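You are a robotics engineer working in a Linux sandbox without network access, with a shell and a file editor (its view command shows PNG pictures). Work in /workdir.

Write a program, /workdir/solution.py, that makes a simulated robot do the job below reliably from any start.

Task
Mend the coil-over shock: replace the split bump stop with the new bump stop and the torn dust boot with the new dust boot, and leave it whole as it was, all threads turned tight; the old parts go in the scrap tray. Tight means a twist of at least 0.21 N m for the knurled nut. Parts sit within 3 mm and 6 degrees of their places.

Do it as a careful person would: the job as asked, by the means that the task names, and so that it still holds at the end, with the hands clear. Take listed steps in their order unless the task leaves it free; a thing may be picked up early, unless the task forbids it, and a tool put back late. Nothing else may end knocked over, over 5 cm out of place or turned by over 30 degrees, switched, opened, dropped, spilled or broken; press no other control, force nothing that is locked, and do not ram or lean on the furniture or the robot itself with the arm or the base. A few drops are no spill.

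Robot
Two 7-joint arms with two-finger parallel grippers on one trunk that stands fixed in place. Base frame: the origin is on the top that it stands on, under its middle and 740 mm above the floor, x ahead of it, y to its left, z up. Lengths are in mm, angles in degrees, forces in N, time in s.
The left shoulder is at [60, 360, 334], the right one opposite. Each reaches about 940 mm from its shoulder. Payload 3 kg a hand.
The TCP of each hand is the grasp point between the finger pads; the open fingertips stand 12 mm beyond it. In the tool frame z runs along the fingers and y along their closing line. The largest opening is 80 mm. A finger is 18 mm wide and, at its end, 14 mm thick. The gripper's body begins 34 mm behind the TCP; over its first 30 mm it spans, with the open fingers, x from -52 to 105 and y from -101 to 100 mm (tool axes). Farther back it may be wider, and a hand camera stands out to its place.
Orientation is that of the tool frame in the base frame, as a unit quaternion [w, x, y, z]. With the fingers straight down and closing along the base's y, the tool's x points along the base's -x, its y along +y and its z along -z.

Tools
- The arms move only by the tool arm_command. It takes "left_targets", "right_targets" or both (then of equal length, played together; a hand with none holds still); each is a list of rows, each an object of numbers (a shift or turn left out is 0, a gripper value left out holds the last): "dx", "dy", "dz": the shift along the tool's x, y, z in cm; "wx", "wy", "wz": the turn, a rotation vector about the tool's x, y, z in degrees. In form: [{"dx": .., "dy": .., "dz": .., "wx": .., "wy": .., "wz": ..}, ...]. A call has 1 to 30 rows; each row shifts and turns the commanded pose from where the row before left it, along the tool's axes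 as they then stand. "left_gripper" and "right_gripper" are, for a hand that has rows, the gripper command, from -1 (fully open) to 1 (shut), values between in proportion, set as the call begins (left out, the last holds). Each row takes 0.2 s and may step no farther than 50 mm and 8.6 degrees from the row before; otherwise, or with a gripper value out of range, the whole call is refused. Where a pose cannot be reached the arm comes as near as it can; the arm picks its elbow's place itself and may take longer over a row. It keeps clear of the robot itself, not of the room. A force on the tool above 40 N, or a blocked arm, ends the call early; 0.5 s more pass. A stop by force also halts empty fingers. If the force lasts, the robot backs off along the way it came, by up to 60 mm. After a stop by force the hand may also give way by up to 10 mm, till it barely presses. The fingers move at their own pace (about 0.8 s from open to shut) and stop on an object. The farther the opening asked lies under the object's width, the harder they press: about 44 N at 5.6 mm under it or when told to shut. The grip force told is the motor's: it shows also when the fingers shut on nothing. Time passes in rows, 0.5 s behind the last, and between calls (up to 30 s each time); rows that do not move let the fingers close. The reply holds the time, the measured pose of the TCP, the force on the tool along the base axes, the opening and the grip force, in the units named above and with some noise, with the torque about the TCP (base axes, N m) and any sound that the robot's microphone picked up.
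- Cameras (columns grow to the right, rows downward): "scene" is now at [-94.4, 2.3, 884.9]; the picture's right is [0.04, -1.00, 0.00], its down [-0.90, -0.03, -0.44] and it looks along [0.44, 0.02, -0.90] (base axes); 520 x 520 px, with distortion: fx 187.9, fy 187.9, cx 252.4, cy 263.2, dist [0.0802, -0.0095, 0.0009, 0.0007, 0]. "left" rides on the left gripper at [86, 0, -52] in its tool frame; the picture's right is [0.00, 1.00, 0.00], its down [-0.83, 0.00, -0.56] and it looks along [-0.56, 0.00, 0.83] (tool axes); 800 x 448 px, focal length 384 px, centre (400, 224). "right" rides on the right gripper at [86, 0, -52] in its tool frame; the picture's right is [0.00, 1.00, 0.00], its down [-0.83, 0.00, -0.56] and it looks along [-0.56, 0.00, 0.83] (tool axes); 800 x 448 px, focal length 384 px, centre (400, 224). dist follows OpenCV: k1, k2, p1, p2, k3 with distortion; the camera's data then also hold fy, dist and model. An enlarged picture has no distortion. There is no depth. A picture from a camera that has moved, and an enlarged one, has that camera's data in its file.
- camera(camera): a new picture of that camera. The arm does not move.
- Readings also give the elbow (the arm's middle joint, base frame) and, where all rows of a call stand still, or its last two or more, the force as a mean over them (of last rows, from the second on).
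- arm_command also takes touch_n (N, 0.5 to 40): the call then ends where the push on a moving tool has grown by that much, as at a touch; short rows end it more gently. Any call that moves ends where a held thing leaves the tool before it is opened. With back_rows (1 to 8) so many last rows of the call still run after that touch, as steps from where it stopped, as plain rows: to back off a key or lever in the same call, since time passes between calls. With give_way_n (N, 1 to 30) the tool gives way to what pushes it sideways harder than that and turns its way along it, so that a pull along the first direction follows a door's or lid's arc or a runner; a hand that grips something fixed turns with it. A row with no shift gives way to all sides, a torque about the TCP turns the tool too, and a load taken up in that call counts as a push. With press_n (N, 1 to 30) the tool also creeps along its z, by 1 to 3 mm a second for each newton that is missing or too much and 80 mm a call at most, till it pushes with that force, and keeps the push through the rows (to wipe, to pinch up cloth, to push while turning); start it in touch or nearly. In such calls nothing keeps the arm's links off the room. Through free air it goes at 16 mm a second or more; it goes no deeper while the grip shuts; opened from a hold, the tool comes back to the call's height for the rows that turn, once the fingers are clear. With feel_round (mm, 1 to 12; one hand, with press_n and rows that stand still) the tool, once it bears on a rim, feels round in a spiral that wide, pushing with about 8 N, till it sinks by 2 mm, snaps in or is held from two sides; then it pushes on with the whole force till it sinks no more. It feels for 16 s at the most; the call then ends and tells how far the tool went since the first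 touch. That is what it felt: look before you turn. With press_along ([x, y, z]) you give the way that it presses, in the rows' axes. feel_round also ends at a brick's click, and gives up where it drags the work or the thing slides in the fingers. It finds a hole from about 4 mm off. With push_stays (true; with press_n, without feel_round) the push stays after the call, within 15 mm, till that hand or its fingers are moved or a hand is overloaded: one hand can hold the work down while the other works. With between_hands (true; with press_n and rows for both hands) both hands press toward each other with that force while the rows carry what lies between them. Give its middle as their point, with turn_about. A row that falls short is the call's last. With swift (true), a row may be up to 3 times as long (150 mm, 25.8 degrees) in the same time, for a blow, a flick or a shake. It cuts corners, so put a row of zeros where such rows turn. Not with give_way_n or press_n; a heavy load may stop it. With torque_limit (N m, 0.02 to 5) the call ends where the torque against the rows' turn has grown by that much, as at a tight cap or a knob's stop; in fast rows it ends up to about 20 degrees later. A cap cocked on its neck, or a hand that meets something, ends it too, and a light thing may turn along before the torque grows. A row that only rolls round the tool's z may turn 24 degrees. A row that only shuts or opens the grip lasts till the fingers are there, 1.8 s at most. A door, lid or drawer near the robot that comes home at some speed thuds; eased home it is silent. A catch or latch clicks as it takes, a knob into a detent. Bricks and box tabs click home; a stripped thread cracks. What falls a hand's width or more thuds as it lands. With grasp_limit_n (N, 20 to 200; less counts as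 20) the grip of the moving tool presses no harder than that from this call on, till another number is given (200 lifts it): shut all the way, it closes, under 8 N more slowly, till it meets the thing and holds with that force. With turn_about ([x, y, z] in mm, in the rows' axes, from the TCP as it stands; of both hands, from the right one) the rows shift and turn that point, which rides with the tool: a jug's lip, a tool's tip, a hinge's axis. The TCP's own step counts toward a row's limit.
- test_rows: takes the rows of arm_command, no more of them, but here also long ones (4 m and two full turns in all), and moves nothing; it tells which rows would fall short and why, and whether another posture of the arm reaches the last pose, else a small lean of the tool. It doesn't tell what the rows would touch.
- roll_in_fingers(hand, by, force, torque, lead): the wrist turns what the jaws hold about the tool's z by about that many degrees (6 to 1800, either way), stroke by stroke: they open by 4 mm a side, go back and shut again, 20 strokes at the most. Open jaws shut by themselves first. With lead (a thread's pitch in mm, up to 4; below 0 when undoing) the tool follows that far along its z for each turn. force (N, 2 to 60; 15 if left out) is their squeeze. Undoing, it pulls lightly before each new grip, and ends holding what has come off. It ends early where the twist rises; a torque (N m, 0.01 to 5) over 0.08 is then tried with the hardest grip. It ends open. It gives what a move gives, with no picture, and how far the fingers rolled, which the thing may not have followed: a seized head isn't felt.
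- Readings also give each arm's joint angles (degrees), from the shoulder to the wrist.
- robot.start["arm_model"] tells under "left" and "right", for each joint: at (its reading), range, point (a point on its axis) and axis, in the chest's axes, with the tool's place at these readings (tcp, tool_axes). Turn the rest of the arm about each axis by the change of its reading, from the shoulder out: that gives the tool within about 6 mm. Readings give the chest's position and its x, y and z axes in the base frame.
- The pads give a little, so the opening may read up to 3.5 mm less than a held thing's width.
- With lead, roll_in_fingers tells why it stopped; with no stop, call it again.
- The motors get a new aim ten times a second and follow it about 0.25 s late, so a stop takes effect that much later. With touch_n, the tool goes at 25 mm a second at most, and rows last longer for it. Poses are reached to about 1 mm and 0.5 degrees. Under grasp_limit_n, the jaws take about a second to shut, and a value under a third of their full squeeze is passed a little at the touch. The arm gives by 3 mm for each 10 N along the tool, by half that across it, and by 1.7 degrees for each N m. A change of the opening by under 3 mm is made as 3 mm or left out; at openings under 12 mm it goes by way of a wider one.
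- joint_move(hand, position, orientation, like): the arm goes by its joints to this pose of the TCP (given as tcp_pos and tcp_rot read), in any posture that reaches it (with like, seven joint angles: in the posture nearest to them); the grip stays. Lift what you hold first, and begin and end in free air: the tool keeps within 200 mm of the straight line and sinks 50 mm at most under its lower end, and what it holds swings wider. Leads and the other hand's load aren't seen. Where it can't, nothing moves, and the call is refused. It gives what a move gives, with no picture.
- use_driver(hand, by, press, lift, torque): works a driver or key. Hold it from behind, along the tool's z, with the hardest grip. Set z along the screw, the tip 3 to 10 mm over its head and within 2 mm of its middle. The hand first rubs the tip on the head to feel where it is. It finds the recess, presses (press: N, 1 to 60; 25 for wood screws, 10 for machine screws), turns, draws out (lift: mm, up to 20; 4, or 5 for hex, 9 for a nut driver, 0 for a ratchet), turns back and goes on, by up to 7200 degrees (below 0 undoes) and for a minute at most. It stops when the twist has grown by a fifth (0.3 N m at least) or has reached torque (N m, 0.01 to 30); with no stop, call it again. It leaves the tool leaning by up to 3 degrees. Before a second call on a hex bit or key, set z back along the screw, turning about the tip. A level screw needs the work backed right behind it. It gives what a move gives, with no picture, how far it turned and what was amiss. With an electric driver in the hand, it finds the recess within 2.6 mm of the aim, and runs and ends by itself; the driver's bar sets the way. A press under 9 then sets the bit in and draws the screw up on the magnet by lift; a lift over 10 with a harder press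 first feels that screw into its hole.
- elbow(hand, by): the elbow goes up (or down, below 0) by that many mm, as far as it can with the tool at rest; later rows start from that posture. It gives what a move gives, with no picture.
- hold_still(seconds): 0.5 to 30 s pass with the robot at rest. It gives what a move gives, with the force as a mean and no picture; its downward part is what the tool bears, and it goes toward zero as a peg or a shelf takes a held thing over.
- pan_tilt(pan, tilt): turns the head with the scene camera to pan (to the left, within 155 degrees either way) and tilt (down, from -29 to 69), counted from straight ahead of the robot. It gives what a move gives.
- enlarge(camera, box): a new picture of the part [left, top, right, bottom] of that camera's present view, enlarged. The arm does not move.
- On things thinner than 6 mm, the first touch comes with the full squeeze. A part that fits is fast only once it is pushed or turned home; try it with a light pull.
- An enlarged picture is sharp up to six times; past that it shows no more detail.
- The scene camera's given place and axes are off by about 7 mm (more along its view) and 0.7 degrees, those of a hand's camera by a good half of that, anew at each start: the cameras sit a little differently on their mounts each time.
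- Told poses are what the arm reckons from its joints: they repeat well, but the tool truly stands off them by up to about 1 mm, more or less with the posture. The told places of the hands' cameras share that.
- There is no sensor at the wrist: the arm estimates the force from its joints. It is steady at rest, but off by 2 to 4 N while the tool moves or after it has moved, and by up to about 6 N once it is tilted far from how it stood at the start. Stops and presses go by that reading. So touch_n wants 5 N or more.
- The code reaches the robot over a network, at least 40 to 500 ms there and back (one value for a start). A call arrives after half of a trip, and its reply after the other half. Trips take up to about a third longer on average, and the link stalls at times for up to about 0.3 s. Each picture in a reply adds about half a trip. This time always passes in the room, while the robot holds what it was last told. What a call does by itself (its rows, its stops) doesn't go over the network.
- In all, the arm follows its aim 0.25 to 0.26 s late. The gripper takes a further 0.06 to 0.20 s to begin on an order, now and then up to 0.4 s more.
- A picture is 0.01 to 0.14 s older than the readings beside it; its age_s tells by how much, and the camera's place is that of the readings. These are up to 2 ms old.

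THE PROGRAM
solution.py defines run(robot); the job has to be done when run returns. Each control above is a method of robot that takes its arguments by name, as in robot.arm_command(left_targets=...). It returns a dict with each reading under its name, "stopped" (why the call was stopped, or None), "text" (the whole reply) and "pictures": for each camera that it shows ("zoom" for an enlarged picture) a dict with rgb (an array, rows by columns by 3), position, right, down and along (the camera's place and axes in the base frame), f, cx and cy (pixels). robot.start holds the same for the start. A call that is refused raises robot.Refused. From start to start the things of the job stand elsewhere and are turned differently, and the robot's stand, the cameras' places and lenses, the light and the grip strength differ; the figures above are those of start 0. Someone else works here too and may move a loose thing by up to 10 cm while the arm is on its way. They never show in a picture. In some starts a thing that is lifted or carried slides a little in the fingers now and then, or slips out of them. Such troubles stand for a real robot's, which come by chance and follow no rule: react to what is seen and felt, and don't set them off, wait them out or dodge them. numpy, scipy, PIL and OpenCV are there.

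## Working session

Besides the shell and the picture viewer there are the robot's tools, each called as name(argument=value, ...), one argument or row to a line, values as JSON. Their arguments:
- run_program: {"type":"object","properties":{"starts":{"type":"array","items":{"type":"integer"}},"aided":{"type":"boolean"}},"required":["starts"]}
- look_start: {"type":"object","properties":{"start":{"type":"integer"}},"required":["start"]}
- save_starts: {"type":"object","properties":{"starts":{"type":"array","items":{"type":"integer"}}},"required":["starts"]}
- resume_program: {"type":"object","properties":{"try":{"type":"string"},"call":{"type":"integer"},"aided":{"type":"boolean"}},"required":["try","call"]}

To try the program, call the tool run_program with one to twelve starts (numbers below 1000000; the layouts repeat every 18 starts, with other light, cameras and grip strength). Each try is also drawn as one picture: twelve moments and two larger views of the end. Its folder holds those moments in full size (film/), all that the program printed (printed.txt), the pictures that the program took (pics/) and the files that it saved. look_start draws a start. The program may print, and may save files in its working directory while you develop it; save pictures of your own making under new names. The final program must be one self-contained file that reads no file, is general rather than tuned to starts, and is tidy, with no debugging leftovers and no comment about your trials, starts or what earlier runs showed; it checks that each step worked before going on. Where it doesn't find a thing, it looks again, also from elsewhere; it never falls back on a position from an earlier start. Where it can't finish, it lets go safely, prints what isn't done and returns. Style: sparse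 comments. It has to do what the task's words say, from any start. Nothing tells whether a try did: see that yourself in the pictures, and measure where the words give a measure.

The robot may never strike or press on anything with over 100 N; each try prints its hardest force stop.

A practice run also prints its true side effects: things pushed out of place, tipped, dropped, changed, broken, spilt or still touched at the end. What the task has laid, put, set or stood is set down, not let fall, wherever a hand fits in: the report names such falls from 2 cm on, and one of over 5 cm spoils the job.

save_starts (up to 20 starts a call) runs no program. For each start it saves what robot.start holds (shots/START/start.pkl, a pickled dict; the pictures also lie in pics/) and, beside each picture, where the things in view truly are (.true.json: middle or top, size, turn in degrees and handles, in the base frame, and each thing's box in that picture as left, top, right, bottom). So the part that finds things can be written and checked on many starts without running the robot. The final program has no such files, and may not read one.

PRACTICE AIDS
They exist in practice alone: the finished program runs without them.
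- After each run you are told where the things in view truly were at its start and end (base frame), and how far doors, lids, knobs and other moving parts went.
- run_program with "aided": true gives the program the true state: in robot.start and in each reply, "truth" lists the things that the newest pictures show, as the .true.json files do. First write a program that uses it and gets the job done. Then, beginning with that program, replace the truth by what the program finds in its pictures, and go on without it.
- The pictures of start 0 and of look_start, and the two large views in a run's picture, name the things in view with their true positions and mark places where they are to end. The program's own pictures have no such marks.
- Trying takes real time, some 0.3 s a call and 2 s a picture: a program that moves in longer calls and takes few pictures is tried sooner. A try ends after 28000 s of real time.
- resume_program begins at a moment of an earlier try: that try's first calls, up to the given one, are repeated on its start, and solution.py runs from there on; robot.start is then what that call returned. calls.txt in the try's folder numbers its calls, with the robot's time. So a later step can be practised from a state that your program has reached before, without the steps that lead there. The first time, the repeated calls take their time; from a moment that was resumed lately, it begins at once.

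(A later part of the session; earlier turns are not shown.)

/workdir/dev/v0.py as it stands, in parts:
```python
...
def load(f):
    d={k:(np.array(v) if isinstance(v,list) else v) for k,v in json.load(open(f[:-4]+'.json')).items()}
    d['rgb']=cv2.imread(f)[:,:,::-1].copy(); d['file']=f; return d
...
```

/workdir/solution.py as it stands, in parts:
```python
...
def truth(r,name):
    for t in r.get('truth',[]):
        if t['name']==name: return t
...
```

```bash
cd /workdir/src; cat > a_head.py <<'E'
"""Renews the bump stop and the dust boot of a coil-over shock.

Lengths are in mm and angles in degrees. A hand's pose is its TCP, its heading (the way
from the fingers to the wrist, seen from above) and its lean (0 is fingers straight down).
"""
from dataclasses import dataclass, replace

import cv2
import numpy as np
from scipy.optimize import least_squares
from scipy.spatial.transform import Rotation

UP = np.array([0.0, 0.0, 1.0])


class Halt(Exception):
    """The job cannot go on."""


class Retry(Exception):
    """This attempt at a step failed and the hand is free to make another."""


def turn(vector):
    return Rotation.from_rotvec(np.radians(vector)).as_matrix()


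def attitude(heading, lean):
    heading, lean = np.broadcast_arrays(heading, lean)
    yaw = turn(np.multiply.outer(heading, UP))
    pitch = turn(np.multiply.outer(lean, [0.0, 1.0, 0.0]))
    return yaw @ pitch @ np.diag([-1.0, 1.0, -1.0])


def at(xy, z):
    return np.array([xy[0], xy[1], z], float)


def length(vector):
    return np.linalg.norm(vector, axis=-1)


def bearing(vector):
    vector = np.asarray(vector)
    return np.degrees(np.arctan2(vector[..., 1], vector[..., 0]))


E
cat > b_arm.py <<'E'
class Arm:
    """One arm: its kinematics, its commanded pose and its moves."""

    def __init__(self, robot, side):
        self.robot, self.side = robot, side
        self.sign = 1 if side == "left" else -1
        model, chest = robot.start["arm_model"][side], np.array(robot.start["chest position"])
        self.zero, self.limits = np.array(model["at"]), np.array(model["range"])
        self.pivots, self.axes = np.array(model["point"]) + chest, np.array(model["axis"])
        self.zero_tcp, self.zero_tool = np.array(model["tcp"]) + chest, np.array(model["tool_axes"]).T
        self.shoulder = self.pivots[0, :2]
        self.lens = np.zeros(6)
        self.calibrated = False
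        self.note(robot.start)
        self.aim, self.aim_tool = self.tcp, self.tool
        self.heading, self.lean = float(bearing(-self.tool[:, 0])), 0.0

    def note(self, reply):
        w, x, y, z = reply[self.side + "_tcp_rot"]
        self.tool = Rotation.from_quat([x, y, z, w]).as_matrix()
        self.tcp = np.array(reply[self.side + "_tcp_pos"], float)
        self.force = np.array(reply[self.side + "_contact_force"], float)
        self.twist = reply[self.side + "_moment"][2]
        self.width = reply[self.side + "_width"]
        self.squeeze = reply[self.side + "_gripper_force"]
        self.joints = np.array(reply[self.side + "_joint angles"], float)
        return reply["stopped"] or ""

    def forward(self, joints):
        rot, shift = np.tile(np.eye(3), (len(joints), 1, 1)), np.zeros((len(joints), 3))
        pivots, axes = [], []
        for i, (pivot, axis) in enumerate(zip(self.pivots, self.axes)):
            pivots.append(rot @ pivot + shift)
            axes.append(rot @ axis)
            rot = rot @ turn(np.outer(joints[:, i] - self.zero[i], axis))
            shift = pivots[-1] - rot @ pivot
        return rot @ self.zero_tcp + shift, rot @ self.zero_tool, np.stack(pivots, 1), np.stack(axes, 1)

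    def inverse(self, tcps, headings, leans):
        """Elbow-up joint angles for many poses, and how far each stays from the joint limits."""
        azimuth = bearing(tcps[:, :2] - self.shoulder)
        joints = np.tile([0.0, 20, 0, 115, 0, 80, 0], (len(tcps), 1))
        joints[:, 0], joints[:, 6] = -self.sign * azimuth, self.sign * (headings - azimuth)
        tools, (low, high) = attitude(headings, leans + 0 * headings), self.limits.T
        for step in range(22):
            tcp, tool, pivots, axes = self.forward(joints)
            spin = Rotation.from_matrix(tools @ tool.transpose(0, 2, 1)).as_rotvec()
            error = np.hstack([(tcps - tcp) / 300, spin])
            jac = np.concatenate([np.cross(axes, tcp[:, None] - pivots) / 300, axes], 2).transpose(0, 2, 1)
            ease = -0.3 * ((2 * joints - low - high) / (high - low)) ** 7
            ease[:, 2] -= 0.3 * np.radians(joints[:, 2])
            ease *= step < 17
            rest = error[..., None] - jac @ ease[..., None]
            solved = np.linalg.solve(jac @ jac.transpose(0, 2, 1) + 1e-3 * np.eye(6), rest)
            change = np.degrees((jac.transpose(0, 2, 1) @ solved)[..., 0] + ease)
            change /= np.maximum(1, np.abs(change).max(1, keepdims=True) / 25)
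            joints = np.clip(joints + change, low, high)
        spare = np.minimum(joints - low, high - joints).min(1)
        return joints, np.where(length(error) < 0.005, spare, -1)

    def headings(self, xy, step=10):
        return bearing(np.asarray(xy)[:2] - self.shoulder) + self.sign * np.arange(-190, 101, step)

    def path(self, goal, heading, lean, pace=45):
        """Poses from the commanded one to the goal, on an arc about the shoulder."""
        ends = np.array([self.aim, goal]) - at(self.shoulder, 0)
        reach, azimuth = length(ends[:, :2]), np.radians(bearing(ends))
        way = length([np.ptp(reach), reach.max() * np.ptp(azimuth), np.ptp(ends[:, 2])])
        swing = np.hypot(heading - self.heading, lean - self.lean)
        count = int(max(way / pace, swing / 8)) + 1
        share = np.linspace(0, 1, count + 1)[1:]
        if count > 3:
            share = np.r_[0.5, 1.5 + np.arange(count - 1), count] / count
        blend = lambda a, b: a + share * (b - a)
        r, a = blend(*reach), blend(*azimuth)
        tcps = np.c_[r * np.cos(a), r * np.sin(a), blend(*ends[:, 2])] + at(self.shoulder, 0)
        return tcps, blend(self.heading, heading), blend(self.lean, lean)

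    def command(self, rows, opening=None, **options):
        if opening is not None:
            options[self.side + "_gripper"] = float(np.clip(1 - opening / 40, -1, 1))
        rows = [{key: float(value) for key, value in row.items()} for row in rows]
        return self.note(self.robot.arm_command(**{self.side + "_targets": rows}, **options))

    def move(self, goal, heading=None, lean=None, pace=45, **options):
        """Goes to a pose; returns why the arm stopped short, or an empty string."""
        goal = np.array(goal, float)
        heading = self.heading if heading is None else heading
        lean = self.lean if lean is None else lean
        tcps, headings, leans = self.path(goal, heading, lean, pace)
        rows, tcp, tool = [], self.aim, self.aim_tool
        for next_tcp, next_tool in zip(tcps, attitude(headings, leans)):
            spin = np.degrees(Rotation.from_matrix(tool.T @ next_tool).as_rotvec())
            rows.append(dict(zip(("dx", "dy", "dz", "wx", "wy", "wz"), np.r_[tool.T @ (next_tcp - tcp) / 10, spin])))
            tcp, tool = next_tcp, next_tool
        for first in range(0, len(rows), 30):
            stopped = self.command(rows[first:first + 30], **options)
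            if stopped:
                break
        if stopped:
            nearest = np.argmin(length(tcps - self.tcp) + length(attitude(headings, leans) - self.tool).sum(1) * 100)
            self.heading, self.lean = headings[nearest], leans[nearest]
            if "row's line" in stopped and length(goal[:2] - self.aim[:2]) < 2:
                self.aim, self.aim_tool = at(goal, self.tcp[2]), tool
            else:
                self.adopt(1)
        else:
            self.aim, self.aim_tool, self.heading, self.lean = goal, tool, heading, lean
            self.adopt(0.35 if length(self.tcp - goal) < 1.5 else 1)
        return stopped

    def adopt(self, share):
        """Rows count from the commanded pose, which the arm does not tell: keep it near the measured one."""
        spin = Rotation.from_matrix(self.tool @ self.aim_tool.T).as_rotvec(degrees=True)
        self.aim = self.aim + share * (self.tcp - self.aim)
        self.aim_tool = turn(share * spin) @ self.aim_tool

    def roll(self, angle, rise=0.0, pace=24, **options):
        """Turns the upright hand about the vertical; a positive angle undoes a thread."""
        count = int(np.ceil(abs(angle) / pace))
        stopped = self.command([{"wz": -angle / count, "dz": -rise / count / 10}] * count, **options)
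        before, self.heading = self.heading, self.heading + angle
        if stopped:
            done = (np.sign(angle) * (bearing(-self.tool[:, 0]) - before) + 20) % 360 - 20
            self.heading = before + np.sign(angle) * done
        self.aim = self.aim + UP * rise * (self.heading - before) / angle
        self.aim_tool = turn(UP * (self.heading - before)) @ self.aim_tool
        return stopped

    def grip(self, opening, **options):
        return self.command([{"dx": 0}], opening, **options)

    def rest(self, seconds=0.5):
        self.note(self.robot.hold_still(seconds=seconds))


E
cat > c_plan.py <<'E'
@dataclass
class Block:
    """An upright obstacle: a box with rounded edges whose near face may slope back."""
    centre: np.ndarray
    top: float
    half: tuple = (0, 0)
    radius: float = 0
    yaw: float = 0
    slope: float = 0

    def distance(self, points):
        local = (points - at(self.centre, 0)) @ turn(UP * self.yaw)
        x, y, z = np.moveaxis(local, -1, 0)
        front = (self.slope * z - x - self.half[0]) / np.hypot(1, self.slope)
        along, across = np.maximum(front, x - self.half[0]), np.abs(y) - self.half[1]
        side = np.hypot(np.maximum(along, 0), np.maximum(across, 0)) + np.minimum(np.maximum(along, across), 0)
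        side, above = side - self.radius, z - self.top
        return np.hypot(np.maximum(side, 0), np.maximum(above, 0)) + np.minimum(np.maximum(side, above), 0)


ROBOT_BLOCKS = [
    Block(np.array([0, 0]), 75, radius=52),
    Block(np.array([10, 0]), 112, half=(66, 30)),
    Block(np.array([-50, 0]), 900, half=(75, 35)),
    Block(np.array([25, 360]), 420, half=(30, 10), radius=90),
    Block(np.array([25, -360]), 420, half=(30, 10), radius=90),
]


def hand_points(opening):
    """Points on the hand's surface, in the tool frame."""
    def box(xs, ys, zs):
        grid = [np.linspace(a, b, int(abs(b - a) / 17) + 2) for a, b in (xs, ys, zs)]
        points = np.stack(np.meshgrid(*grid), -1).reshape(-1, 3)
        return points[(np.isin(points[:, 0], xs).astype(int) + np.isin(points[:, 1], ys) + np.isin(points[:, 2], zs)) > 0]

    half = opening / 2
    fingers = [[x, side * (half + y), z] for side in (-1, 1) for x in (-9, 9)
               for y, z in ((0, 11), (14, 11), (0, -8), (18, -8), (28, -22), (36, -36))]
    ring = np.radians(np.arange(0, 360, 30))
    flange = [np.c_[r * np.cos(ring), r * np.sin(ring), 0 * ring + z] for r, z in ((50, -105), (72, -120), (72, -160))]
    return np.vstack([fingers, box((-18, 18), (-101, 101), (-37, -38)), box((-29, 29), (-101, 101), (-75, -105)),
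                      box((-52, -28), (-15, 15), (-48, -84)), box((76, 113), (-22, 22), (-53, -87)),
                      np.linspace((28, 0, -90), (85, 0, -70), 5), *flange])


def link_points(pivots):
    """Centres of balls of 65 mm radius that cover an arm from its elbow to its wrist."""
    elbow, wrist, flange = pivots[:, 3], pivots[:, 5], pivots[:, 6]
    return np.stack([elbow + s * (wrist - elbow) for s in np.linspace(0, 1, 6)] + [(wrist + flange) / 2], 1)


def clearance(arm, tcps, headings, leans, opening, blocks, load=None, other=None):
    """For each pose, the least room between the arm and the obstacles; very low where out of reach."""
    joints, spare = arm.inverse(tcps, headings, leans)
    tools = attitude(headings, leans + 0 * headings)
    points = hand_points(opening) if load is None else np.vstack([hand_points(opening), load])
    points = tcps[:, None] + points @ tools.transpose(0, 2, 1)
    links = link_points(arm.forward(joints)[2])
    room = np.full(len(tcps), 200.0)
    for block in blocks + ROBOT_BLOCKS:
        near = block.distance(tcps) < 260
        if near.any():
            room[near] = np.minimum(room[near], block.distance(points[near]).min(1))
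        room = np.minimum(room, block.distance(links[:, 3:]).min(1) - 65)
    if other is not None:
        tcp, _, pivots, _ = other.forward(other.joints[None])
        for ball in np.vstack([link_points(pivots)[0], (tcp + pivots[0, 6]) / 2, (pivots[:, 0] + pivots[:, 3]) / 2]):
            room = np.minimum(room, length(points - ball).min(1) - 100)
    return np.where(spare > 6, np.minimum(room, 2 * spare), -100)


E
cat > ../dev/t_plan.py <<'E'
import pickle,json,glob,time,sys
src=''.join(open('/workdir/src/'+f).read() for f in ('a_head.py','b_arm.py','c_plan.py'))
exec(src)
class Fake:
    def __init__(s,n): s.start=pickle.load(open(f'/workdir/shots/{n}/start.pkl','rb'))
def layout(s):
    T={}
    for f in glob.glob(f'/workdir/shots/{s}/pics/*.true.json'):
        for t in json.load(open(f))['things']: T[t['name']]=t
    return T
if __name__=='__main__':
  for s in range(18):
    T=layout(s); r=Fake(s); arms=[Arm(r,'left'),Arm(r,'right')]
    ax=np.array(T['knurled nut']['centre'][:2]); L=T['leaflet']; W=T['w scrap']
    base=[Block(ax,14,half=(45,60)),Block(np.array(L['centre'][:2]),265,half=(97,210),yaw=L['yaw']+90,slope=0.51),Block(np.array(W['top'][:2]),35,half=(85,75),yaw=W['yaw'])]
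    shock=[Block(ax,65,radius=34),Block(ax,140,radius=18),Block(ax,190,radius=6)]
    P={n:np.array(T[n]['centre'][:2]) for n in('new bump stop','new dust boot') if n in T}
    out=''
    for n,z,w in(('new bump stop',19,50),('new dust boot',73,66)):
        if n not in P: continue
        bl=base+shock+([Block(P['new dust boot'],87,radius=29)] if 'stop' in n else [])
        for a in arms:
            t0=time.time()
            H=a.headings(P[n]); c=np.min([clearance(a,np.tile(at(P[n],z+dz),(len(H),1)),H,42,w,bl) for dz in(0,60,130,200)],0)
            out+=f' | {n[4:8]} {a.side[0]} {c.max():4.0f}@{H[c.argmax()]:4.0f} n{(c>15).sum():2d}'
    for a in arms:
        H=a.headings(ax); c=np.min([clearance(a,np.tile(at(ax,129+dz),(len(H),1)),H,42,60,base) for dz in(0,100,160)],0)
        out+=f' | on {a.side[0]} {c.max():4.0f} n{(c>15).sum():2d}'
    print(s,out,round(time.time()-t0,2))
E
python3 ../dev/t_plan.py
```

```text
0  | bump l   20@ -85 n 2 | bump r    4@ -58 n 0 | dust l    0@   4 n 0 | dust r   13@  56 n 0 | on l  101 n27 | on r   89 n24 0.15
1  | bump l   21@-175 n 3 | bump r   20@ 165 n 2 | dust l  101@ -94 n26 | dust r   64@  10 n21 | on l  101 n26 | on r  101 n27 0.15
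2  | bump l   18@-116 n 1 | bump r  -10@ 141 n 0 | dust l   47@  25 n 2 | dust r   22@ -10 n 7 | on l   79 n26 | on r   73 n22 0.13
3  | bump l   77@  -1 n 8 | bump r   34@  23 n13 | dust l   56@ -40 n11 | dust r   34@   6 n 5 | on l  101 n27 | on r  101 n27 0.2
4  | bump l   -6@-167 n 0 | bump r   12@ 107 n 0 | dust l   94@ -38 n26 | dust r   49@  38 n17 | on l  101 n27 | on r  101 n27 0.17
5  | bump l    3@  -8 n 0 | bump r -100@ 197 n 0 | dust l   52@ -97 n24 | dust r   39@  29 n14 | on l  101 n27 | on r   90 n24 0.18
6  | bump l   10@-111 n 0 | bump r   -4@ 157 n 0 | dust l   96@  21 n13 | dust r   43@  20 n15 | on l  101 n27 | on r  101 n27 0.15
7  | bump l   26@-199 n 3 | bump r  -19@  12 n 0 | dust l   97@-161 n20 | dust r   57@  65 n22 | on l  101 n27 | on r  101 n27 0.14
8  | bump l   34@-151 n 5 | bump r    5@ -90 n 0 | dust l   72@-128 n24 | dust r   38@ -66 n12 | on l  101 n27 | on r  101 n27 0.14
9  | bump l    1@-121 n 0 | bump r    0@  88 n 0 | dust l   55@  22 n 8 | dust r   51@   4 n17 | on l  101 n27 | on r   87 n24 0.14
10  | bump l   35@-221 n 5 | bump r   -4@  70 n 0 | dust l   70@-103 n17 | dust r   42@ -37 n 5 | on l  101 n27 | on r  101 n27 0.19
11  | bump l   -1@  69 n 0 | bump r    8@  84 n 0 | dust l   95@-102 n26 | dust r   72@  59 n22 | on l   86 n24 | on r  101 n27 0.14
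12  | bump l  103@ -82 n23 | bump r   47@ -30 n14 | dust l   47@ -15 n 8 | dust r   46@ -13 n11 | on l   87 n24 | on r  101 n27 0.12
13  | bump l   20@-119 n 3 | bump r   -4@  91 n 0 | dust l   17@-142 n 1 | dust r   39@ 109 n16 | on l  101 n26 | on r  101 n27 0.18
14  | bump l   -3@-113 n 0 | bump r   15@ 148 n 0 | dust l  110@ -49 n25 | dust r   59@  27 n21 | on l   87 n24 | on r  101 n27 0.16
15  | bump l   37@ -88 n 9 | bump r   15@ -47 n 1 | dust l   38@  61 n 5 | dust r   59@  84 n14 | on l  101 n26 | on r  101 n26 0.15
16  | dust l    3@ -46 n 0 | dust r   -7@  29 n 0 | on l  101 n27 | on r   59 n19 0.15
17  | bump l   29@-158 n 4 | bump r   22@ 144 n 3 | dust l   -4@ -47 n 0 | dust r   30@  99 n 2 | on l  101 n27 | on r   87 n24 0.15
```

```bash
cd /workdir/dev; cat > t_plan2.py <<'E'
from t_plan import *
for s in range(18):
    T=layout(s); r=Fake(s); arms=[Arm(r,'left'),Arm(r,'right')]
    ax=np.array(T['knurled nut']['centre'][:2]); L=T['leaflet']; W=T['w scrap']
    base=[Block(ax,14,half=(45,60)),Block(np.array(L['centre'][:2]),265,half=(97,210),yaw=L['yaw']+90,slope=0.51),Block(np.array(W['top'][:2]),35,half=(85,75),yaw=W['yaw'])]
    shock=[Block(ax,65,radius=34),Block(ax,140,radius=18),Block(ax,190,radius=6)]
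    P={n:np.array(T[n]['centre'][:2]) for n in('new bump stop','new dust boot') if n in T}
    out=''
    for n,z,w in(('new bump stop',19,50),('new dust boot',73,66)):
        if n not in P: continue
        bl=base+shock+([Block(P['new dust boot'],87,radius=29)] if 'stop' in n else [])
        out+=' ||'+n[4:8]
        for lean in (-15,0,15,30,42):
            best=[]
            for a in arms:
                H=a.headings(P[n],5); c=np.min([clearance(a,np.tile(at(P[n],z+dz),(len(H),1)),H,lean,w,bl) for dz in(0,60,130,200)],0)
                best.append(c.max())
            out+=f' {best[0]:4.0f}/{best[1]:4.0f}'
    print(f'{s:2d}',out)
E
python3 t_plan2.py
```

```text
 0  ||bump   15/  -2  -13/-100    9/  -2   10/   4   22/   4 ||dust   30/  36   26/  24   34/  31   14/  13    0/  16
 1  ||bump   26/   0   15/  13   19/  20   21/  18   22/  20 ||dust   96/  31   91/-100  112/  31  113/  52  101/  64
 2  ||bump   -2/ -13  -10/-100   20/  17   17/  -1   18/ -10 ||dust   53/-100   31/-100   26/-100   43/-100   47/  22
 3  ||bump  101/-100   77/-100   73/-100   80/  18   77/  34 ||dust   36/  13   26/-100   32/  15   47/  28   56/  34
 4  ||bump   21/   7   26/   8   19/  14    7/  12   -5/  12 ||dust   85/-100   95/-100   85/-100   90/  32   94/  49
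 5  ||bump   31/-100    0/-100    3/-100    2/-100    9/-100 ||dust   63/  16   58/-100   83/  16   67/  37   54/  40
 6  ||bump   -0/  15  -12/  30   27/  28   11/   2   11/  -4 ||dust  116/-100  101/-100   97/-100   99/  26   99/  43
 7  ||bump   34/-100   21/-100   26/-100   33/  -5   28/ -19 ||dust   78/  38   92/  17  106/  38  109/  59   99/  59
 8  ||bump   32/  17   29/  25   24/  18   34/  15   34/   7 ||dust   58/  38   46/  29   68/  46   73/  57   75/  38
 9  ||bump    8/  24   20/  29   18/  19   11/   9    2/   0 ||dust   80/  13   86/-100   88/  13   68/  34   55/  51
10  ||bump   56/-100 -100/-100   39/-100   52/  13   39/  -2 ||dust   58/  29   33/  16   51/  29   55/  35   70/  42
11  ||bump   11/  11   12/  -4   12/  12   -1/  10   -1/   8 ||dust   93/  36  103/  15  122/  36  110/  57   96/  72
12  ||bump   70/  42   58/  22   68/  43   93/  45  104/  51 ||dust   30/  43   15/  30   30/  36   45/  52   47/  46
13  ||bump   12/  27   -6/  35   38/  40   20/  14   20/  -2 ||dust   16/  26 -100/  32   16/  36    9/  39   17/  39
14  ||bump   13/  20   20/  33   24/  28   13/  33   -2/  15 ||dust   88/  26   67/-100   89/  26  109/  47  110/  61
15  ||bump   33/  11   14/-100   27/  11   28/  13   38/  15 ||dust   55/  44   41/  42   33/  46   33/  56   38/  61
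16  ||dust   21/-100   27/-100   11/-100   -0/-100    4/  -3
17  ||bump   20/  25   23/  29   12/  12   25/  22   29/  22 ||dust   31/  27   42/  22   37/  37   14/  22   -2/  30
```

```bash
cd /workdir/src; cat > d_parts.py <<'E'
@dataclass(frozen=True)
class Part:
    """A part of the shock. Heights count from its foot, but seat is where its foot sits on the shock."""
    name: str
    height: float
    radius: float
    seat: float
    grip: float
    width: float
    lean: float
    force: float


NUT = Part("knurled nut", 16, 15, seat=180, grip=13.5, width=30, lean=0, force=25)
CAP = Part("spring top cap", 21, 29, seat=158, grip=18.5, width=57.5, lean=0, force=30)
SPRING = Part("coil spring", 98, 29, seat=65, grip=97, width=58, lean=0, force=25)
OLD_BOOT = Part("torn dust boot", 87, 29, seat=62, grip=73, width=43, lean=43, force=20)
OLD_STOP = Part("split bump stop", 26, 16, seat=112, grip=17, width=30.5, lean=42, force=20)
NEW_BOOT = replace(OLD_BOOT, name="new dust boot", force=0)
NEW_STOP = replace(OLD_STOP, name="new bump stop", grip=19, width=28)
ROD_TIP = 190
PITCH = 1.5


@dataclass
class Pose:
    """Where a part's foot is and which way its axis points."""
    foot: np.ndarray
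    axis: np.ndarray

    def moved(self, rotation, shift):
        return Pose(rotation @ self.foot + shift, rotation @ self.axis)

    @property
    def tilt(self):
        return np.degrees(np.arccos(np.clip(self.axis[2], -1, 1)))


E
cat > ../dev/aided_eyes.py <<'E'
import json, time
class Eyes:
    """Aided stand-in: takes the pictures, answers with the truth."""
    def __init__(self, robot):
        self.robot=robot; self.T={}; self.upd(robot.start)
    def upd(self,r):
        self.cur={t['name']:t for t in r.get('truth',[])}; self.T.update(self.cur)
    def shot(self,arm,tag,zoom=None):
        r=self.robot.camera(camera=arm.side); self.upd(r)
        LOG(dict(kind='pic',tag=tag,side=arm.side,tcp=r[arm.side+'_tcp_pos'],rot=r[arm.side+'_tcp_rot'],width=arm.width,heading=float(arm.heading),lean=float(arm.lean),truth=r.get('truth')))
        return r['pictures'][arm.side]
    def overview(self):
        pic=self.robot.start['pictures']['scene']
        P=np.array([[x,y,z] for x,z in((70,0),(700,270)) for y in(-600,540)])-pic['position']
        uv=np.c_[P@pic['right'],P@pic['down']]/(P@pic['along'])[:,None]*pic['f']+[pic['cx'],pic['cy']]
        c=(uv.min(0)+uv.max(0))/2; h=np.ptp(uv,axis=0).max()/2
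        r=self.robot.enlarge(camera='scene',box=[int(v) for v in np.clip(np.r_[c-h,c+h],0,520)]); self.upd(r)
        LOG(dict(kind='pic',tag='overview',side='scene',truth=r.get('truth')))
    def pose(self,part):
        t=self.cur.get(part.name)
        if t is None: return None
        if t['tilt']>20: print('   TILTED',t)
        return Pose(np.array(t['centre'])-UP*part.height/2,UP)
E
cat > ../dev/harness.py <<'E'
import json as _json, time as _time
_calls=[0]
def LOG(d):
    d['call']=_calls[0]
    open('log.jsonl','a').write(_json.dumps(d,default=lambda o:np.asarray(o).tolist())+'\n')
class Spy:
    def __init__(s,robot):
        s._r=robot; s.start=robot.start; s.Refused=robot.Refused; s.T={}; s.t=0
    def __getattr__(s,name):
        f=getattr(s._r,name)
        def g(**k):
            t0=_time.time(); r=f(**k); _calls[0]+=1; s.t=r.get('t',s.t)
            d=dict(kind='call',name=name,t=r.get('t'),real=round(_time.time()-t0,2),args={a:(b if 'targets' not in a else len(b)) for a,b in k.items()},stopped=r.get('stopped'),truth=r.get('truth'))
            for h in('left','right'):
                for key in('_tcp_pos','_tcp_rot','_contact_force','_moment','_width','_gripper_force','_joint angles'): d[h+key]=r.get(h+key)
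            extra=[l for l in r['text'].split('\n') if not l.startswith(('left','right','chest','head','t:'))]
            d['text']=extra
            LOG(d)
            if r.get('stopped'): print(f'   [{_calls[0]}] stop:',r['stopped'][:90])
            for l in extra:
                if 'sound' in l or 'heard' in l: print(f'   [{_calls[0]}]',l[:200])
            return r
        return g
E
cat > ../dev/job0.py <<'E'
class Job:
    def __init__(self, robot):
        self.robot = robot
        self.left, self.right = self.arms = Arm(robot, "left"), Arm(robot, "right")
        self.eyes = Eyes(robot)
        self.stack = [OLD_STOP, OLD_BOOT, SPRING, CAP, NUT]
        self.loose, self.set_down_at = {}, {}
        self.arm = self.left
        self.held = self.hold = None

    def blocks(self, without=(), tray=True):
        found = [Block(self.axis, 14, half=(45, 60)), Block(self.axis, 64, radius=33), Block(self.axis, 112, radius=17),
                 Block(self.axis, ROD_TIP, radius=6), self.leaflet]
        found += [Block(self.axis, p.seat + p.height, radius=p.radius) for p in self.stack if p not in without]
        found += [Block(pose.foot[:2], pose.foot[2] + p.height, radius=p.radius) for p, pose in self.loose.items() if p not in without]
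        if tray:
            return found + [self.tray]
        rot = turn(UP * self.tray.yaw)[:2, :2]
        for offset, half in (((84, 0), (2, 75)), ((0, 74), (85, 2))):
            found += [replace(self.tray, centre=self.tray.centre + s * rot @ offset, half=half) for s in (-1, 1)]
        return found

    def other(self, arm):
        return self.right if arm is self.left else self.left

    def load(self):
        if self.held is None: return None
        return np.array([self.hold.foot + s * self.held.height * self.hold.axis for s in np.linspace(0, 1, 5)])

    def park(self, arm):
        goal = at(arm.shoulder + [290, arm.sign * 170], 440)
        if length(goal - arm.tcp) > 20:
            arm.move(at(arm.aim, max(arm.aim[2], 330)))
            arm.move(goal, bearing(goal[:2] - arm.shoulder) - arm.sign * 45, 0)

    def use(self, arm):
        if arm is not self.arm:
            self.park(self.arm)
            self.arm = arm
        if not arm.calibrated:
            self.calibrate(arm)

    def calibrate(self, arm):
        base = bearing(self.axis - arm.shoulder)
        for heading, lean, back, aside, z in ((-150, 40, 60, 110, 330), (-150, 0, 0, 0, 235), (-45, 0, 0, 0, 235), (60, 0, 0, 0, 235), (-20, 40, -10, -70, 250)):
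            heading = base + arm.sign * heading
            xy = self.axis + turn(UP * heading)[:2, :2] @ [back, aside]
            self.travel(at(xy, z), heading, lean)
            self.eyes.shot(arm, 'calib')
        arm.calibrated = True

    def room(self, arm, tcps, headings, lean, opening, blocks, rise=200):
        tcps = np.broadcast_to(tcps, (len(headings), 3))
        high = np.c_[tcps[:, :2], np.maximum(tcps[:, 2], 250)]
        return np.minimum(clearance(arm, tcps, headings, lean, opening, blocks), np.where(arm.inverse(high, headings, lean)[1] > 6, 200, -100))

    def best(self, tcp, leans, opening, blocks, arms=None, enough=30):
        options = []
        for arm in arms or self.arms:
            headings = arm.headings(tcp, 5)
            for lean in leans:
                room = self.room(arm, tcp, headings, lean, opening, blocks)
                score = np.minimum(room, enough) - np.abs(headings - arm.heading) / 40 - 6 * (not arm.calibrated)
                i = np.argmax(score)
                options.append((score[i], room[i], arm, headings[i], lean))
        return max(options, key=lambda option: option[0])[1:]

    def travel(self, goal, heading, lean):
        arm, load = self.arm, self.load()
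        below = 12 if load is None else -(load @ attitude(0, arm.lean).T)[:, 2].min()
        margin = 0 if load is None else self.held.radius
        start = arm.aim.copy()
        for height in np.arange(max(ROD_TIP + 22 + below, min(start[2], goal[2])), 480, 20):
            arm.aim = at(start, max(height, start[2]))
            tcps, headings, leans = arm.path(at(goal, max(height, goal[2])), heading, lean, 25)
            arm.aim = start
            room = clearance(arm, tcps, headings, leans, arm.width, self.blocks(), load).min()
            if room > 15: break
        else:
            print('NO PATH', room, goal, heading, lean); height = 330
        if height > start[2] + 2: arm.move(at(start, height))
        for z in (max(height, goal[2]), goal[2]):
            if arm.move(at(goal, z), heading, lean): print('TRAVEL STOP')
            if z == goal[2]: break
        if length(arm.tcp - goal) > 3: print('FELL SHORT', arm.tcp, goal, arm.joints)

    def grasp(self, part):
        arm = self.arm
        if part.force:
            arm.grip(0, grasp_limit_n=part.force)
        else:
            arm.grip(41.5, grasp_limit_n=20); arm.rest(0.5)
        print('  grip', part.name, arm.width, arm.squeeze, arm.force, 'at', arm.tcp)
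        self.held = part
        self.see_held('gripped')

    def see_held(self, tag):
        arm, part = self.arm, self.held
        self.eyes.shot(arm, tag + ':' + part.name)
        pose = self.eyes.pose(part)
        if pose is None or length(pose.foot + UP * part.grip - arm.tcp) > 30:
            print('  LOST', part.name, self.eyes.T.get(part.name)); self.held = None
            raise Retry
        self.hold = pose.moved(arm.tool.T, -arm.tool.T @ arm.tcp)
        print('  held', tag, np.round(pose.foot + UP * part.grip - arm.tcp, 1), 'tilt', self.eyes.cur[part.name]['tilt'], 'w', arm.width)

    def tcp_for(self, foot, heading):
        return foot - attitude(heading, self.arm.lean) @ self.hold.foot

    def release(self):
        arm, part = self.arm, self.held
        arm.grip(min(80, part.width + 18)); self.held = None

    def unscrew(self):
        arm = self.arm
        ends = arm.headings(self.axis)[[0, -1]]
        low, high = ends.min(), ends.max()
        z = NUT.seat + NUT.grip
        arm.grip(44)
        self.travel(at(self.axis, z + 30), low, 0)
        arm.move(at(self.axis, z), touch_n=10)
        for stroke in range(12):
            self.eyes.shot(arm, 'stroke')
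            arm.move(at(self.axis, z))
            arm.grip(0, grasp_limit_n=200 if stroke == 0 else NUT.force)
            rise = PITCH * (high - low) / 360
            arm.roll(high - low, rise); z += rise
            before = arm.tcp[2]
            arm.move(at(self.axis, z + 3), pace=1.6)
            print('  stroke', stroke, arm.tcp, 'rise', round(arm.tcp[2] - before, 1), arm.force, arm.width, self.eyes.T[NUT.name]['centre'])
            if arm.tcp[2] - before > 2.0 and stroke > 3:
                self.held = NUT; self.see_held('off'); return
            arm.aim = at(self.axis, z + 3)
            arm.move(at(self.axis, z))
            arm.grip(40)
            arm.roll(low - high)
        raise Halt('nut')

    def take_off(self, part):
        self.use(self.left); arm = self.arm
        if part is NUT:
            self.unscrew()
        else:
            tcp = at(self.axis, part.seat + part.grip)
            opening = min(80, part.width + 20)
            room, _, heading, lean = self.best(tcp, [part.lean], opening, [self.leaflet] + self.blocks()[5 + len(self.stack):], [arm])
            arm.grip(opening)
            self.travel(at(tcp, 215), heading, lean)
            self.eyes.shot(arm, 'onshock:' + part.name)
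            arm.move(at(tcp, tcp[2] + 20))
            arm.move(tcp, touch_n=8)
            self.grasp(part)
        self.stack.remove(part)
        self.set_down_at[part] = [arm.heading, None]
        arm.move(at(self.axis, ROD_TIP + 12 + part.grip + (6 if part is NUT else 0)), touch_n=12)
        self.see_held('lifted')
        if part is SPRING: print('  boot now', self.eyes.cur.get(OLD_BOOT.name))

    def lower(self, foot, tag):
        arm = self.arm
        self.see_held('over ' + tag)
        goal = self.tcp_for(foot, arm.heading)
        arm.move(goal + UP * 22)
        self.see_held('near ' + tag)
        goal = self.tcp_for(foot, arm.heading)
        arm.move(goal - UP * 6, touch_n=6)
        print('  touched at', np.round(arm.tcp - goal, 1), arm.force)
        part = self.held
        self.release()
        self.loose[part] = Pose(foot, UP)
        arm.move(at(arm.aim, foot[2] + part.height + 45))
        self.eyes.shot(arm, 'placed:' + part.name)
        print('  placed', self.eyes.cur.get(part.name))

    def set_aside(self, part):
        arm = self.arm
        blocks = self.blocks()
        spots = np.array([[x, y, 0] for x in range(150, 561, 20) for y in range(-500, 561, 20)], float)
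        free = np.min([b.distance(spots) for b in blocks + ROBOT_BLOCKS], 0)
        reach = length(spots[:, :2] - arm.shoulder)
        score = np.minimum(free, 135) - length(spots[:, :2] - self.axis) / 8 - 1000 * ((reach < 300) | (reach > 700))
        for spot in spots[np.argsort(-score)[:40]]:
            room, _, heading, lean = self.best(spot + UP * part.grip, [arm.lean], 80, blocks, [arm])
            if room > 25 and (part not in (NEW_STOP, NEW_BOOT) or self.best(spot + UP * part.grip, [part.lean], 66, blocks)[0] > 25): break
        print('  aside', spot, heading, room)
        self.travel(at(spot, 130 + part.grip), heading, lean)
        self.lower(spot, 'table')
        self.set_down_at.setdefault(part, [None, None])[1] = heading

    def scrap(self, part):
        arm = self.arm
        self.eyes.shot(arm, 'tray')
        t = self.eyes.T['w scrap']; self.tray = replace(self.tray, centre=np.array(t['top'][:2]), yaw=t['yaw'])
        rot = turn(UP * self.tray.yaw)
        blocks = self.blocks(tray=False)
        options = []
        offsets = [(x, y) for x in (-42, 42) for y in (-32, 32)] if part is OLD_BOOT else [(x, y) for x in (-45, -22, 0, 22, 45) for y in (-35, -17, 0, 17, 35)]
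        for offset in offsets:
            foot = at(self.tray.centre, 4) + rot @ at(offset, 0)
            if any(length(foot[:2] - p.foot[:2]) < 60 for p in self.loose.values()): continue
            for lean in ([arm.lean] if part is OLD_BOOT else [arm.lean, arm.lean - 12]):
                room, _, heading, _ = self.best(foot + UP * part.grip, [lean], part.width + 18, blocks, [arm])
                score = min(room, 8) - (arm.lean - lean) / 6 + (length(foot[:2] - self.axis) / 100 if part is OLD_BOOT else 0)
                options.append((score, room, foot, heading, lean))
        _, room, foot, heading, lean = max(options, key=lambda o: o[0])
        print('  scrap', foot, heading, lean, room)
        self.travel(at(foot, 130 + part.grip), heading, lean)
        self.lower(foot, 'tray')

    def pick_up(self, part):
        for attempt in range(4):
            pose = self.loose[part]
            tcp = pose.foot + UP * part.grip
            opening = min(80, part.width + 22)
            blocks = self.blocks(without=[part])
            room, arm, heading, lean = self.best(tcp, [part.lean], opening, blocks)
            if part in (CAP, SPRING) and self.room(self.left, tcp, np.array([self.set_down_at[part][1]]), 0, opening, blocks)[0] > 10:
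                arm, heading = self.left, self.set_down_at[part][1]
            if room < 9:
                room, arm, heading, lean = self.best(tcp, [30, 15, 0, -15], opening, blocks)
            print('  pick', part.name, arm.side, heading, lean, room)
            self.use(arm)
            arm.grip(opening)
            self.travel(at(tcp, 225), heading, lean)
            self.eyes.shot(arm, 'high:' + part.name)
            seen = self.eyes.pose(part)
            if seen is not None and length(seen.foot - pose.foot) > 6:
                print('  MOVED', seen.foot - pose.foot); self.loose[part] = seen; continue
            arm.move(at(tcp, part.height + 40))
            self.eyes.shot(arm, 'hover:' + part.name)
            seen = self.eyes.pose(part)
            if seen is not None and length(seen.foot - pose.foot) > 6:
                print('  MOVED late', seen.foot - pose.foot); self.loose[part] = seen; continue
            tcp = at(seen.foot, part.grip)
            arm.move(at(tcp, part.height + 20))
            arm.move(tcp, touch_n=8)
            self.grasp(part)
            del self.loose[part]
            arm.move(tcp + UP * 25, pace=10)
            self.see_held('lifted')
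            if lean != part.lean:
                self.set_aside(part); continue
            return
        raise Halt('pick')

    def put_on(self, part):
        arm = self.arm
        seat = at(self.axis, part.seat)
        if part in (CAP, SPRING):
            heading = self.set_down_at[part][0] + arm.heading - self.set_down_at[part][1]
        elif part is NUT:
            heading = arm.headings(self.axis)[[0, -1]].max()
        else:
            heading = self.best(seat + UP * part.grip, [arm.lean], 66, [self.leaflet] + self.blocks()[5 + len(self.stack):], [arm])[2]
        self.travel(self.tcp_for(at(self.axis, ROD_TIP + 25), heading), heading, arm.lean)
        self.see_held('over rod')
        arm.move(self.tcp_for(at(self.axis, ROD_TIP + 5), heading))
        self.see_held('at rod')
        arm.move(self.tcp_for(at(self.axis, ROD_TIP + 4), heading))
        if part is NUT:
            return self.screw()
        goal = self.tcp_for(seat, heading)
        for attempt in range(5):
            stopped = arm.move(goal - UP * 5, touch_n=7)
            print('  down', np.round(arm.tcp - goal, 1), arm.force)
            if 'left the tool' in stopped: continue
            if arm.tcp[2] - goal[2] < 3.5: break
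            self.eyes.shot(arm, 'caught:' + part.name)
            if part.force:
                arm.command([{'dx': 0}] * 5, press_n=10, feel_round=2, press_along=[float(v) for v in arm.tool.T @ -UP]); arm.adopt(1)
                print('  felt', np.round(arm.tcp - goal, 1), arm.force)
                goal = at(arm.tcp, goal[2])
                if arm.tcp[2] - goal[2] < 3.5: break
        self.eyes.shot(arm, 'seated:' + part.name)
        self.release()
        arm.move(at(arm.aim, 225))
        self.eyes.shot(arm, 'on:' + part.name)
        self.stack.append(part)
        print('  on', self.eyes.cur.get(part.name))

    def screw(self):
        arm = self.arm
        ends = arm.headings(self.axis)[[0, -1]]
        low, high = ends.min(), ends.max()
        arm.move(self.tcp_for(at(self.axis, 183), arm.heading), touch_n=6)
        print('  nut touch', arm.tcp, arm.force)
        arm.roll(low - high, pace=20, press_n=4); arm.adopt(1)
        print('  started', arm.tcp, arm.force)
        z = arm.tcp[2] + 0.5
        for stroke in range(12):
            arm.grip(40); self.held = None
            arm.move(at(self.axis, z))
            arm.roll(high - arm.heading)
            self.eyes.shot(arm, 'screw')
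            arm.move(at(self.axis, z))
            arm.grip(0, grasp_limit_n=20)
            stopped = arm.roll(low - high, -PITCH * (high - low) / 360, pace=20, torque_limit=0.3)
            z = max(arm.aim[2], 192.5)
            print('  stroke', stroke, arm.tcp, round(arm.heading), arm.twist, arm.force, self.eyes.T[NUT.name]['centre'])
            if stopped or stroke >= 8:
                arm.grip(40); arm.adopt(1); arm.roll(min(high - arm.heading, 90) + 1); arm.move(at(self.axis, z))
                arm.grip(0, grasp_limit_n=200)
                twists = []
                for step in range(16):
                    arm.roll(-3); twists.append(arm.twist)
                    if len(twists) > 3 and np.mean(twists[-4:]) > 0.4: break
                print('  twists', twists)
                if np.mean(twists[-4:]) > 0.28: break
        arm.grip(50)
        arm.move(at(self.axis, 235))
        self.eyes.shot(arm, 'on:' + NUT.name)
        self.stack.append(NUT)

    def carry_out(self):
        for arm in self.arms: self.park(arm)
        self.eyes.overview()
        T = self.eyes.T
        self.axis = np.array(T[NUT.name]['centre'][:2])
        self.leaflet = Block(np.array(T['leaflet']['centre'][:2]), 265, half=(97, 210), yaw=T['leaflet']['yaw'] + 90, slope=0.51)
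        self.tray = Block(np.array(T['w scrap']['top'][:2]), 35, half=(85, 75), yaw=T['w scrap']['yaw'])
        for part in NEW_STOP, NEW_BOOT:
            self.loose[part] = self.eyes.pose(part)
        for part in NUT, CAP, SPRING, OLD_BOOT, OLD_STOP:
            print(f'== off {part.name} t={self.robot.t} call={_calls[0]}')
            self.take_off(part)
            (self.scrap if part in (OLD_BOOT, OLD_STOP) else self.set_aside)(part)
        self.park(self.arm); self.eyes.overview()
        for part in NEW_STOP, NEW_BOOT, SPRING, CAP, NUT:
            print(f'== on {part.name} t={self.robot.t} call={_calls[0]}')
            self.pick_up(part)
            self.put_on(part)
        self.park(self.arm); self.eyes.overview()


def run(robot):
    t0 = time.time()
    job = Job(Spy(robot))
    try:
        job.carry_out()
    except Retry:
        print('RETRY', job.arm.tcp, job.arm.width)
        job.arm.rest(1.0); job.arm.grip(80); job.arm.move(at(job.arm.aim, max(300, job.arm.aim[2]))); job.eyes.shot(job.arm, 'lost')
        job.park(job.arm); job.eyes.overview()
        print(job.eyes.cur)
    print('real', time.time() - t0, 'sim', job.robot.t)
E
cd ..; cat src/a_head.py src/b_arm.py src/c_plan.py src/d_parts.py dev/harness.py dev/aided_eyes.py dev/job0.py > solution.py; python3 -c "import ast;ast.parse(open('solution.py').read())"
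```

```text
(no output)
```

run_program(
  starts=[1],
  aided=true,
)

```text
start 1: the program crashed; ended at 14 s after 7 calls; force stops 0; side effects: none; picture: runs/022_start1/film.png
truly, at the start (base frame, mm): new bump stop middle [264.0, -68.0, 13.0], turned 19.0 degrees; new dust boot middle [314.0, -150.0, 44.0], turned -133.0 degrees; coil spring middle [330.0, 50.0, 114.0], turned -90.0 degrees; spring top cap middle [330.0, 50.0, 169.0], turned -90.0 degrees; knurled nut middle [330.0, 50.0, 188.0], turned -90.0 degrees; torn dust boot middle [330.0, 50.0, 106.0], turned -90.0 degrees; w scrap top [348.0, 247.0, 4.0], turned -110.0 degrees; leaflet middle [599.0, -57.0, 133.0], turned -94.0 degrees
truly, at the end (base frame, mm): new bump stop middle [264.0, -68.0, 13.0], turned 19.0 degrees; new dust boot middle [314.0, -150.0, 44.0], turned -133.0 degrees; coil spring middle [330.0, 50.0, 114.0], turned -90.0 degrees; spring top cap middle [330.0, 50.0, 169.0], turned -90.0 degrees; knurled nut middle [330.0, 50.0, 188.0], turned -90.0 degrees; torn dust boot middle [330.0, 50.0, 106.0], turned -90.0 degrees; w scrap top [348.0, 247.0, 4.0], turned -110.0 degrees; leaflet middle [599.0, -57.0, 133.0], turned -94.0 degrees; scrap tray middle [348.0, 247.0, 18.0], turned -110.0 degrees
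== off knurled nut t=7.3 call=5
Traceback (most recent call last):
  File "solution.py", line 678, in run
    job.carry_out()
    ~~~~~~~~~~~~~^^
  File "solution.py", line 664, in carry_out
    self.take_off(part)
    ~~~~~~~~~~~~~^^^^^^
  File "solution.py", line 479, in take_off
    self.use(self.left); arm = self.arm
    ~~~~~~~~^^^^^^^^^^^
  File "solution.py", line 380, in use
    self.calibrate(arm)
    ~~~~~~~~~~~~~~^^^^^
  File "solution.py", line 388, in calibrate
    self.eyes.shot(arm, 'calib')
    ~~~~~~~~~~~~~~^^^^^^^^^^^^^^
  File "solution.py", line 326, in shot
    LOG(dict(kind='pic',tag=tag,side=arm.side,tcp=r[arm.side+'_tcp_pos'],rot=r[arm.side+'_tcp_rot'],width=arm.width,heading=float(arm.heading),lean=float(arm.lean),truth=r.get('truth')))
                                                  ~^^^^^^^^^^^^^^^^^^^^^
KeyError: 'left_tcp_pos'
```

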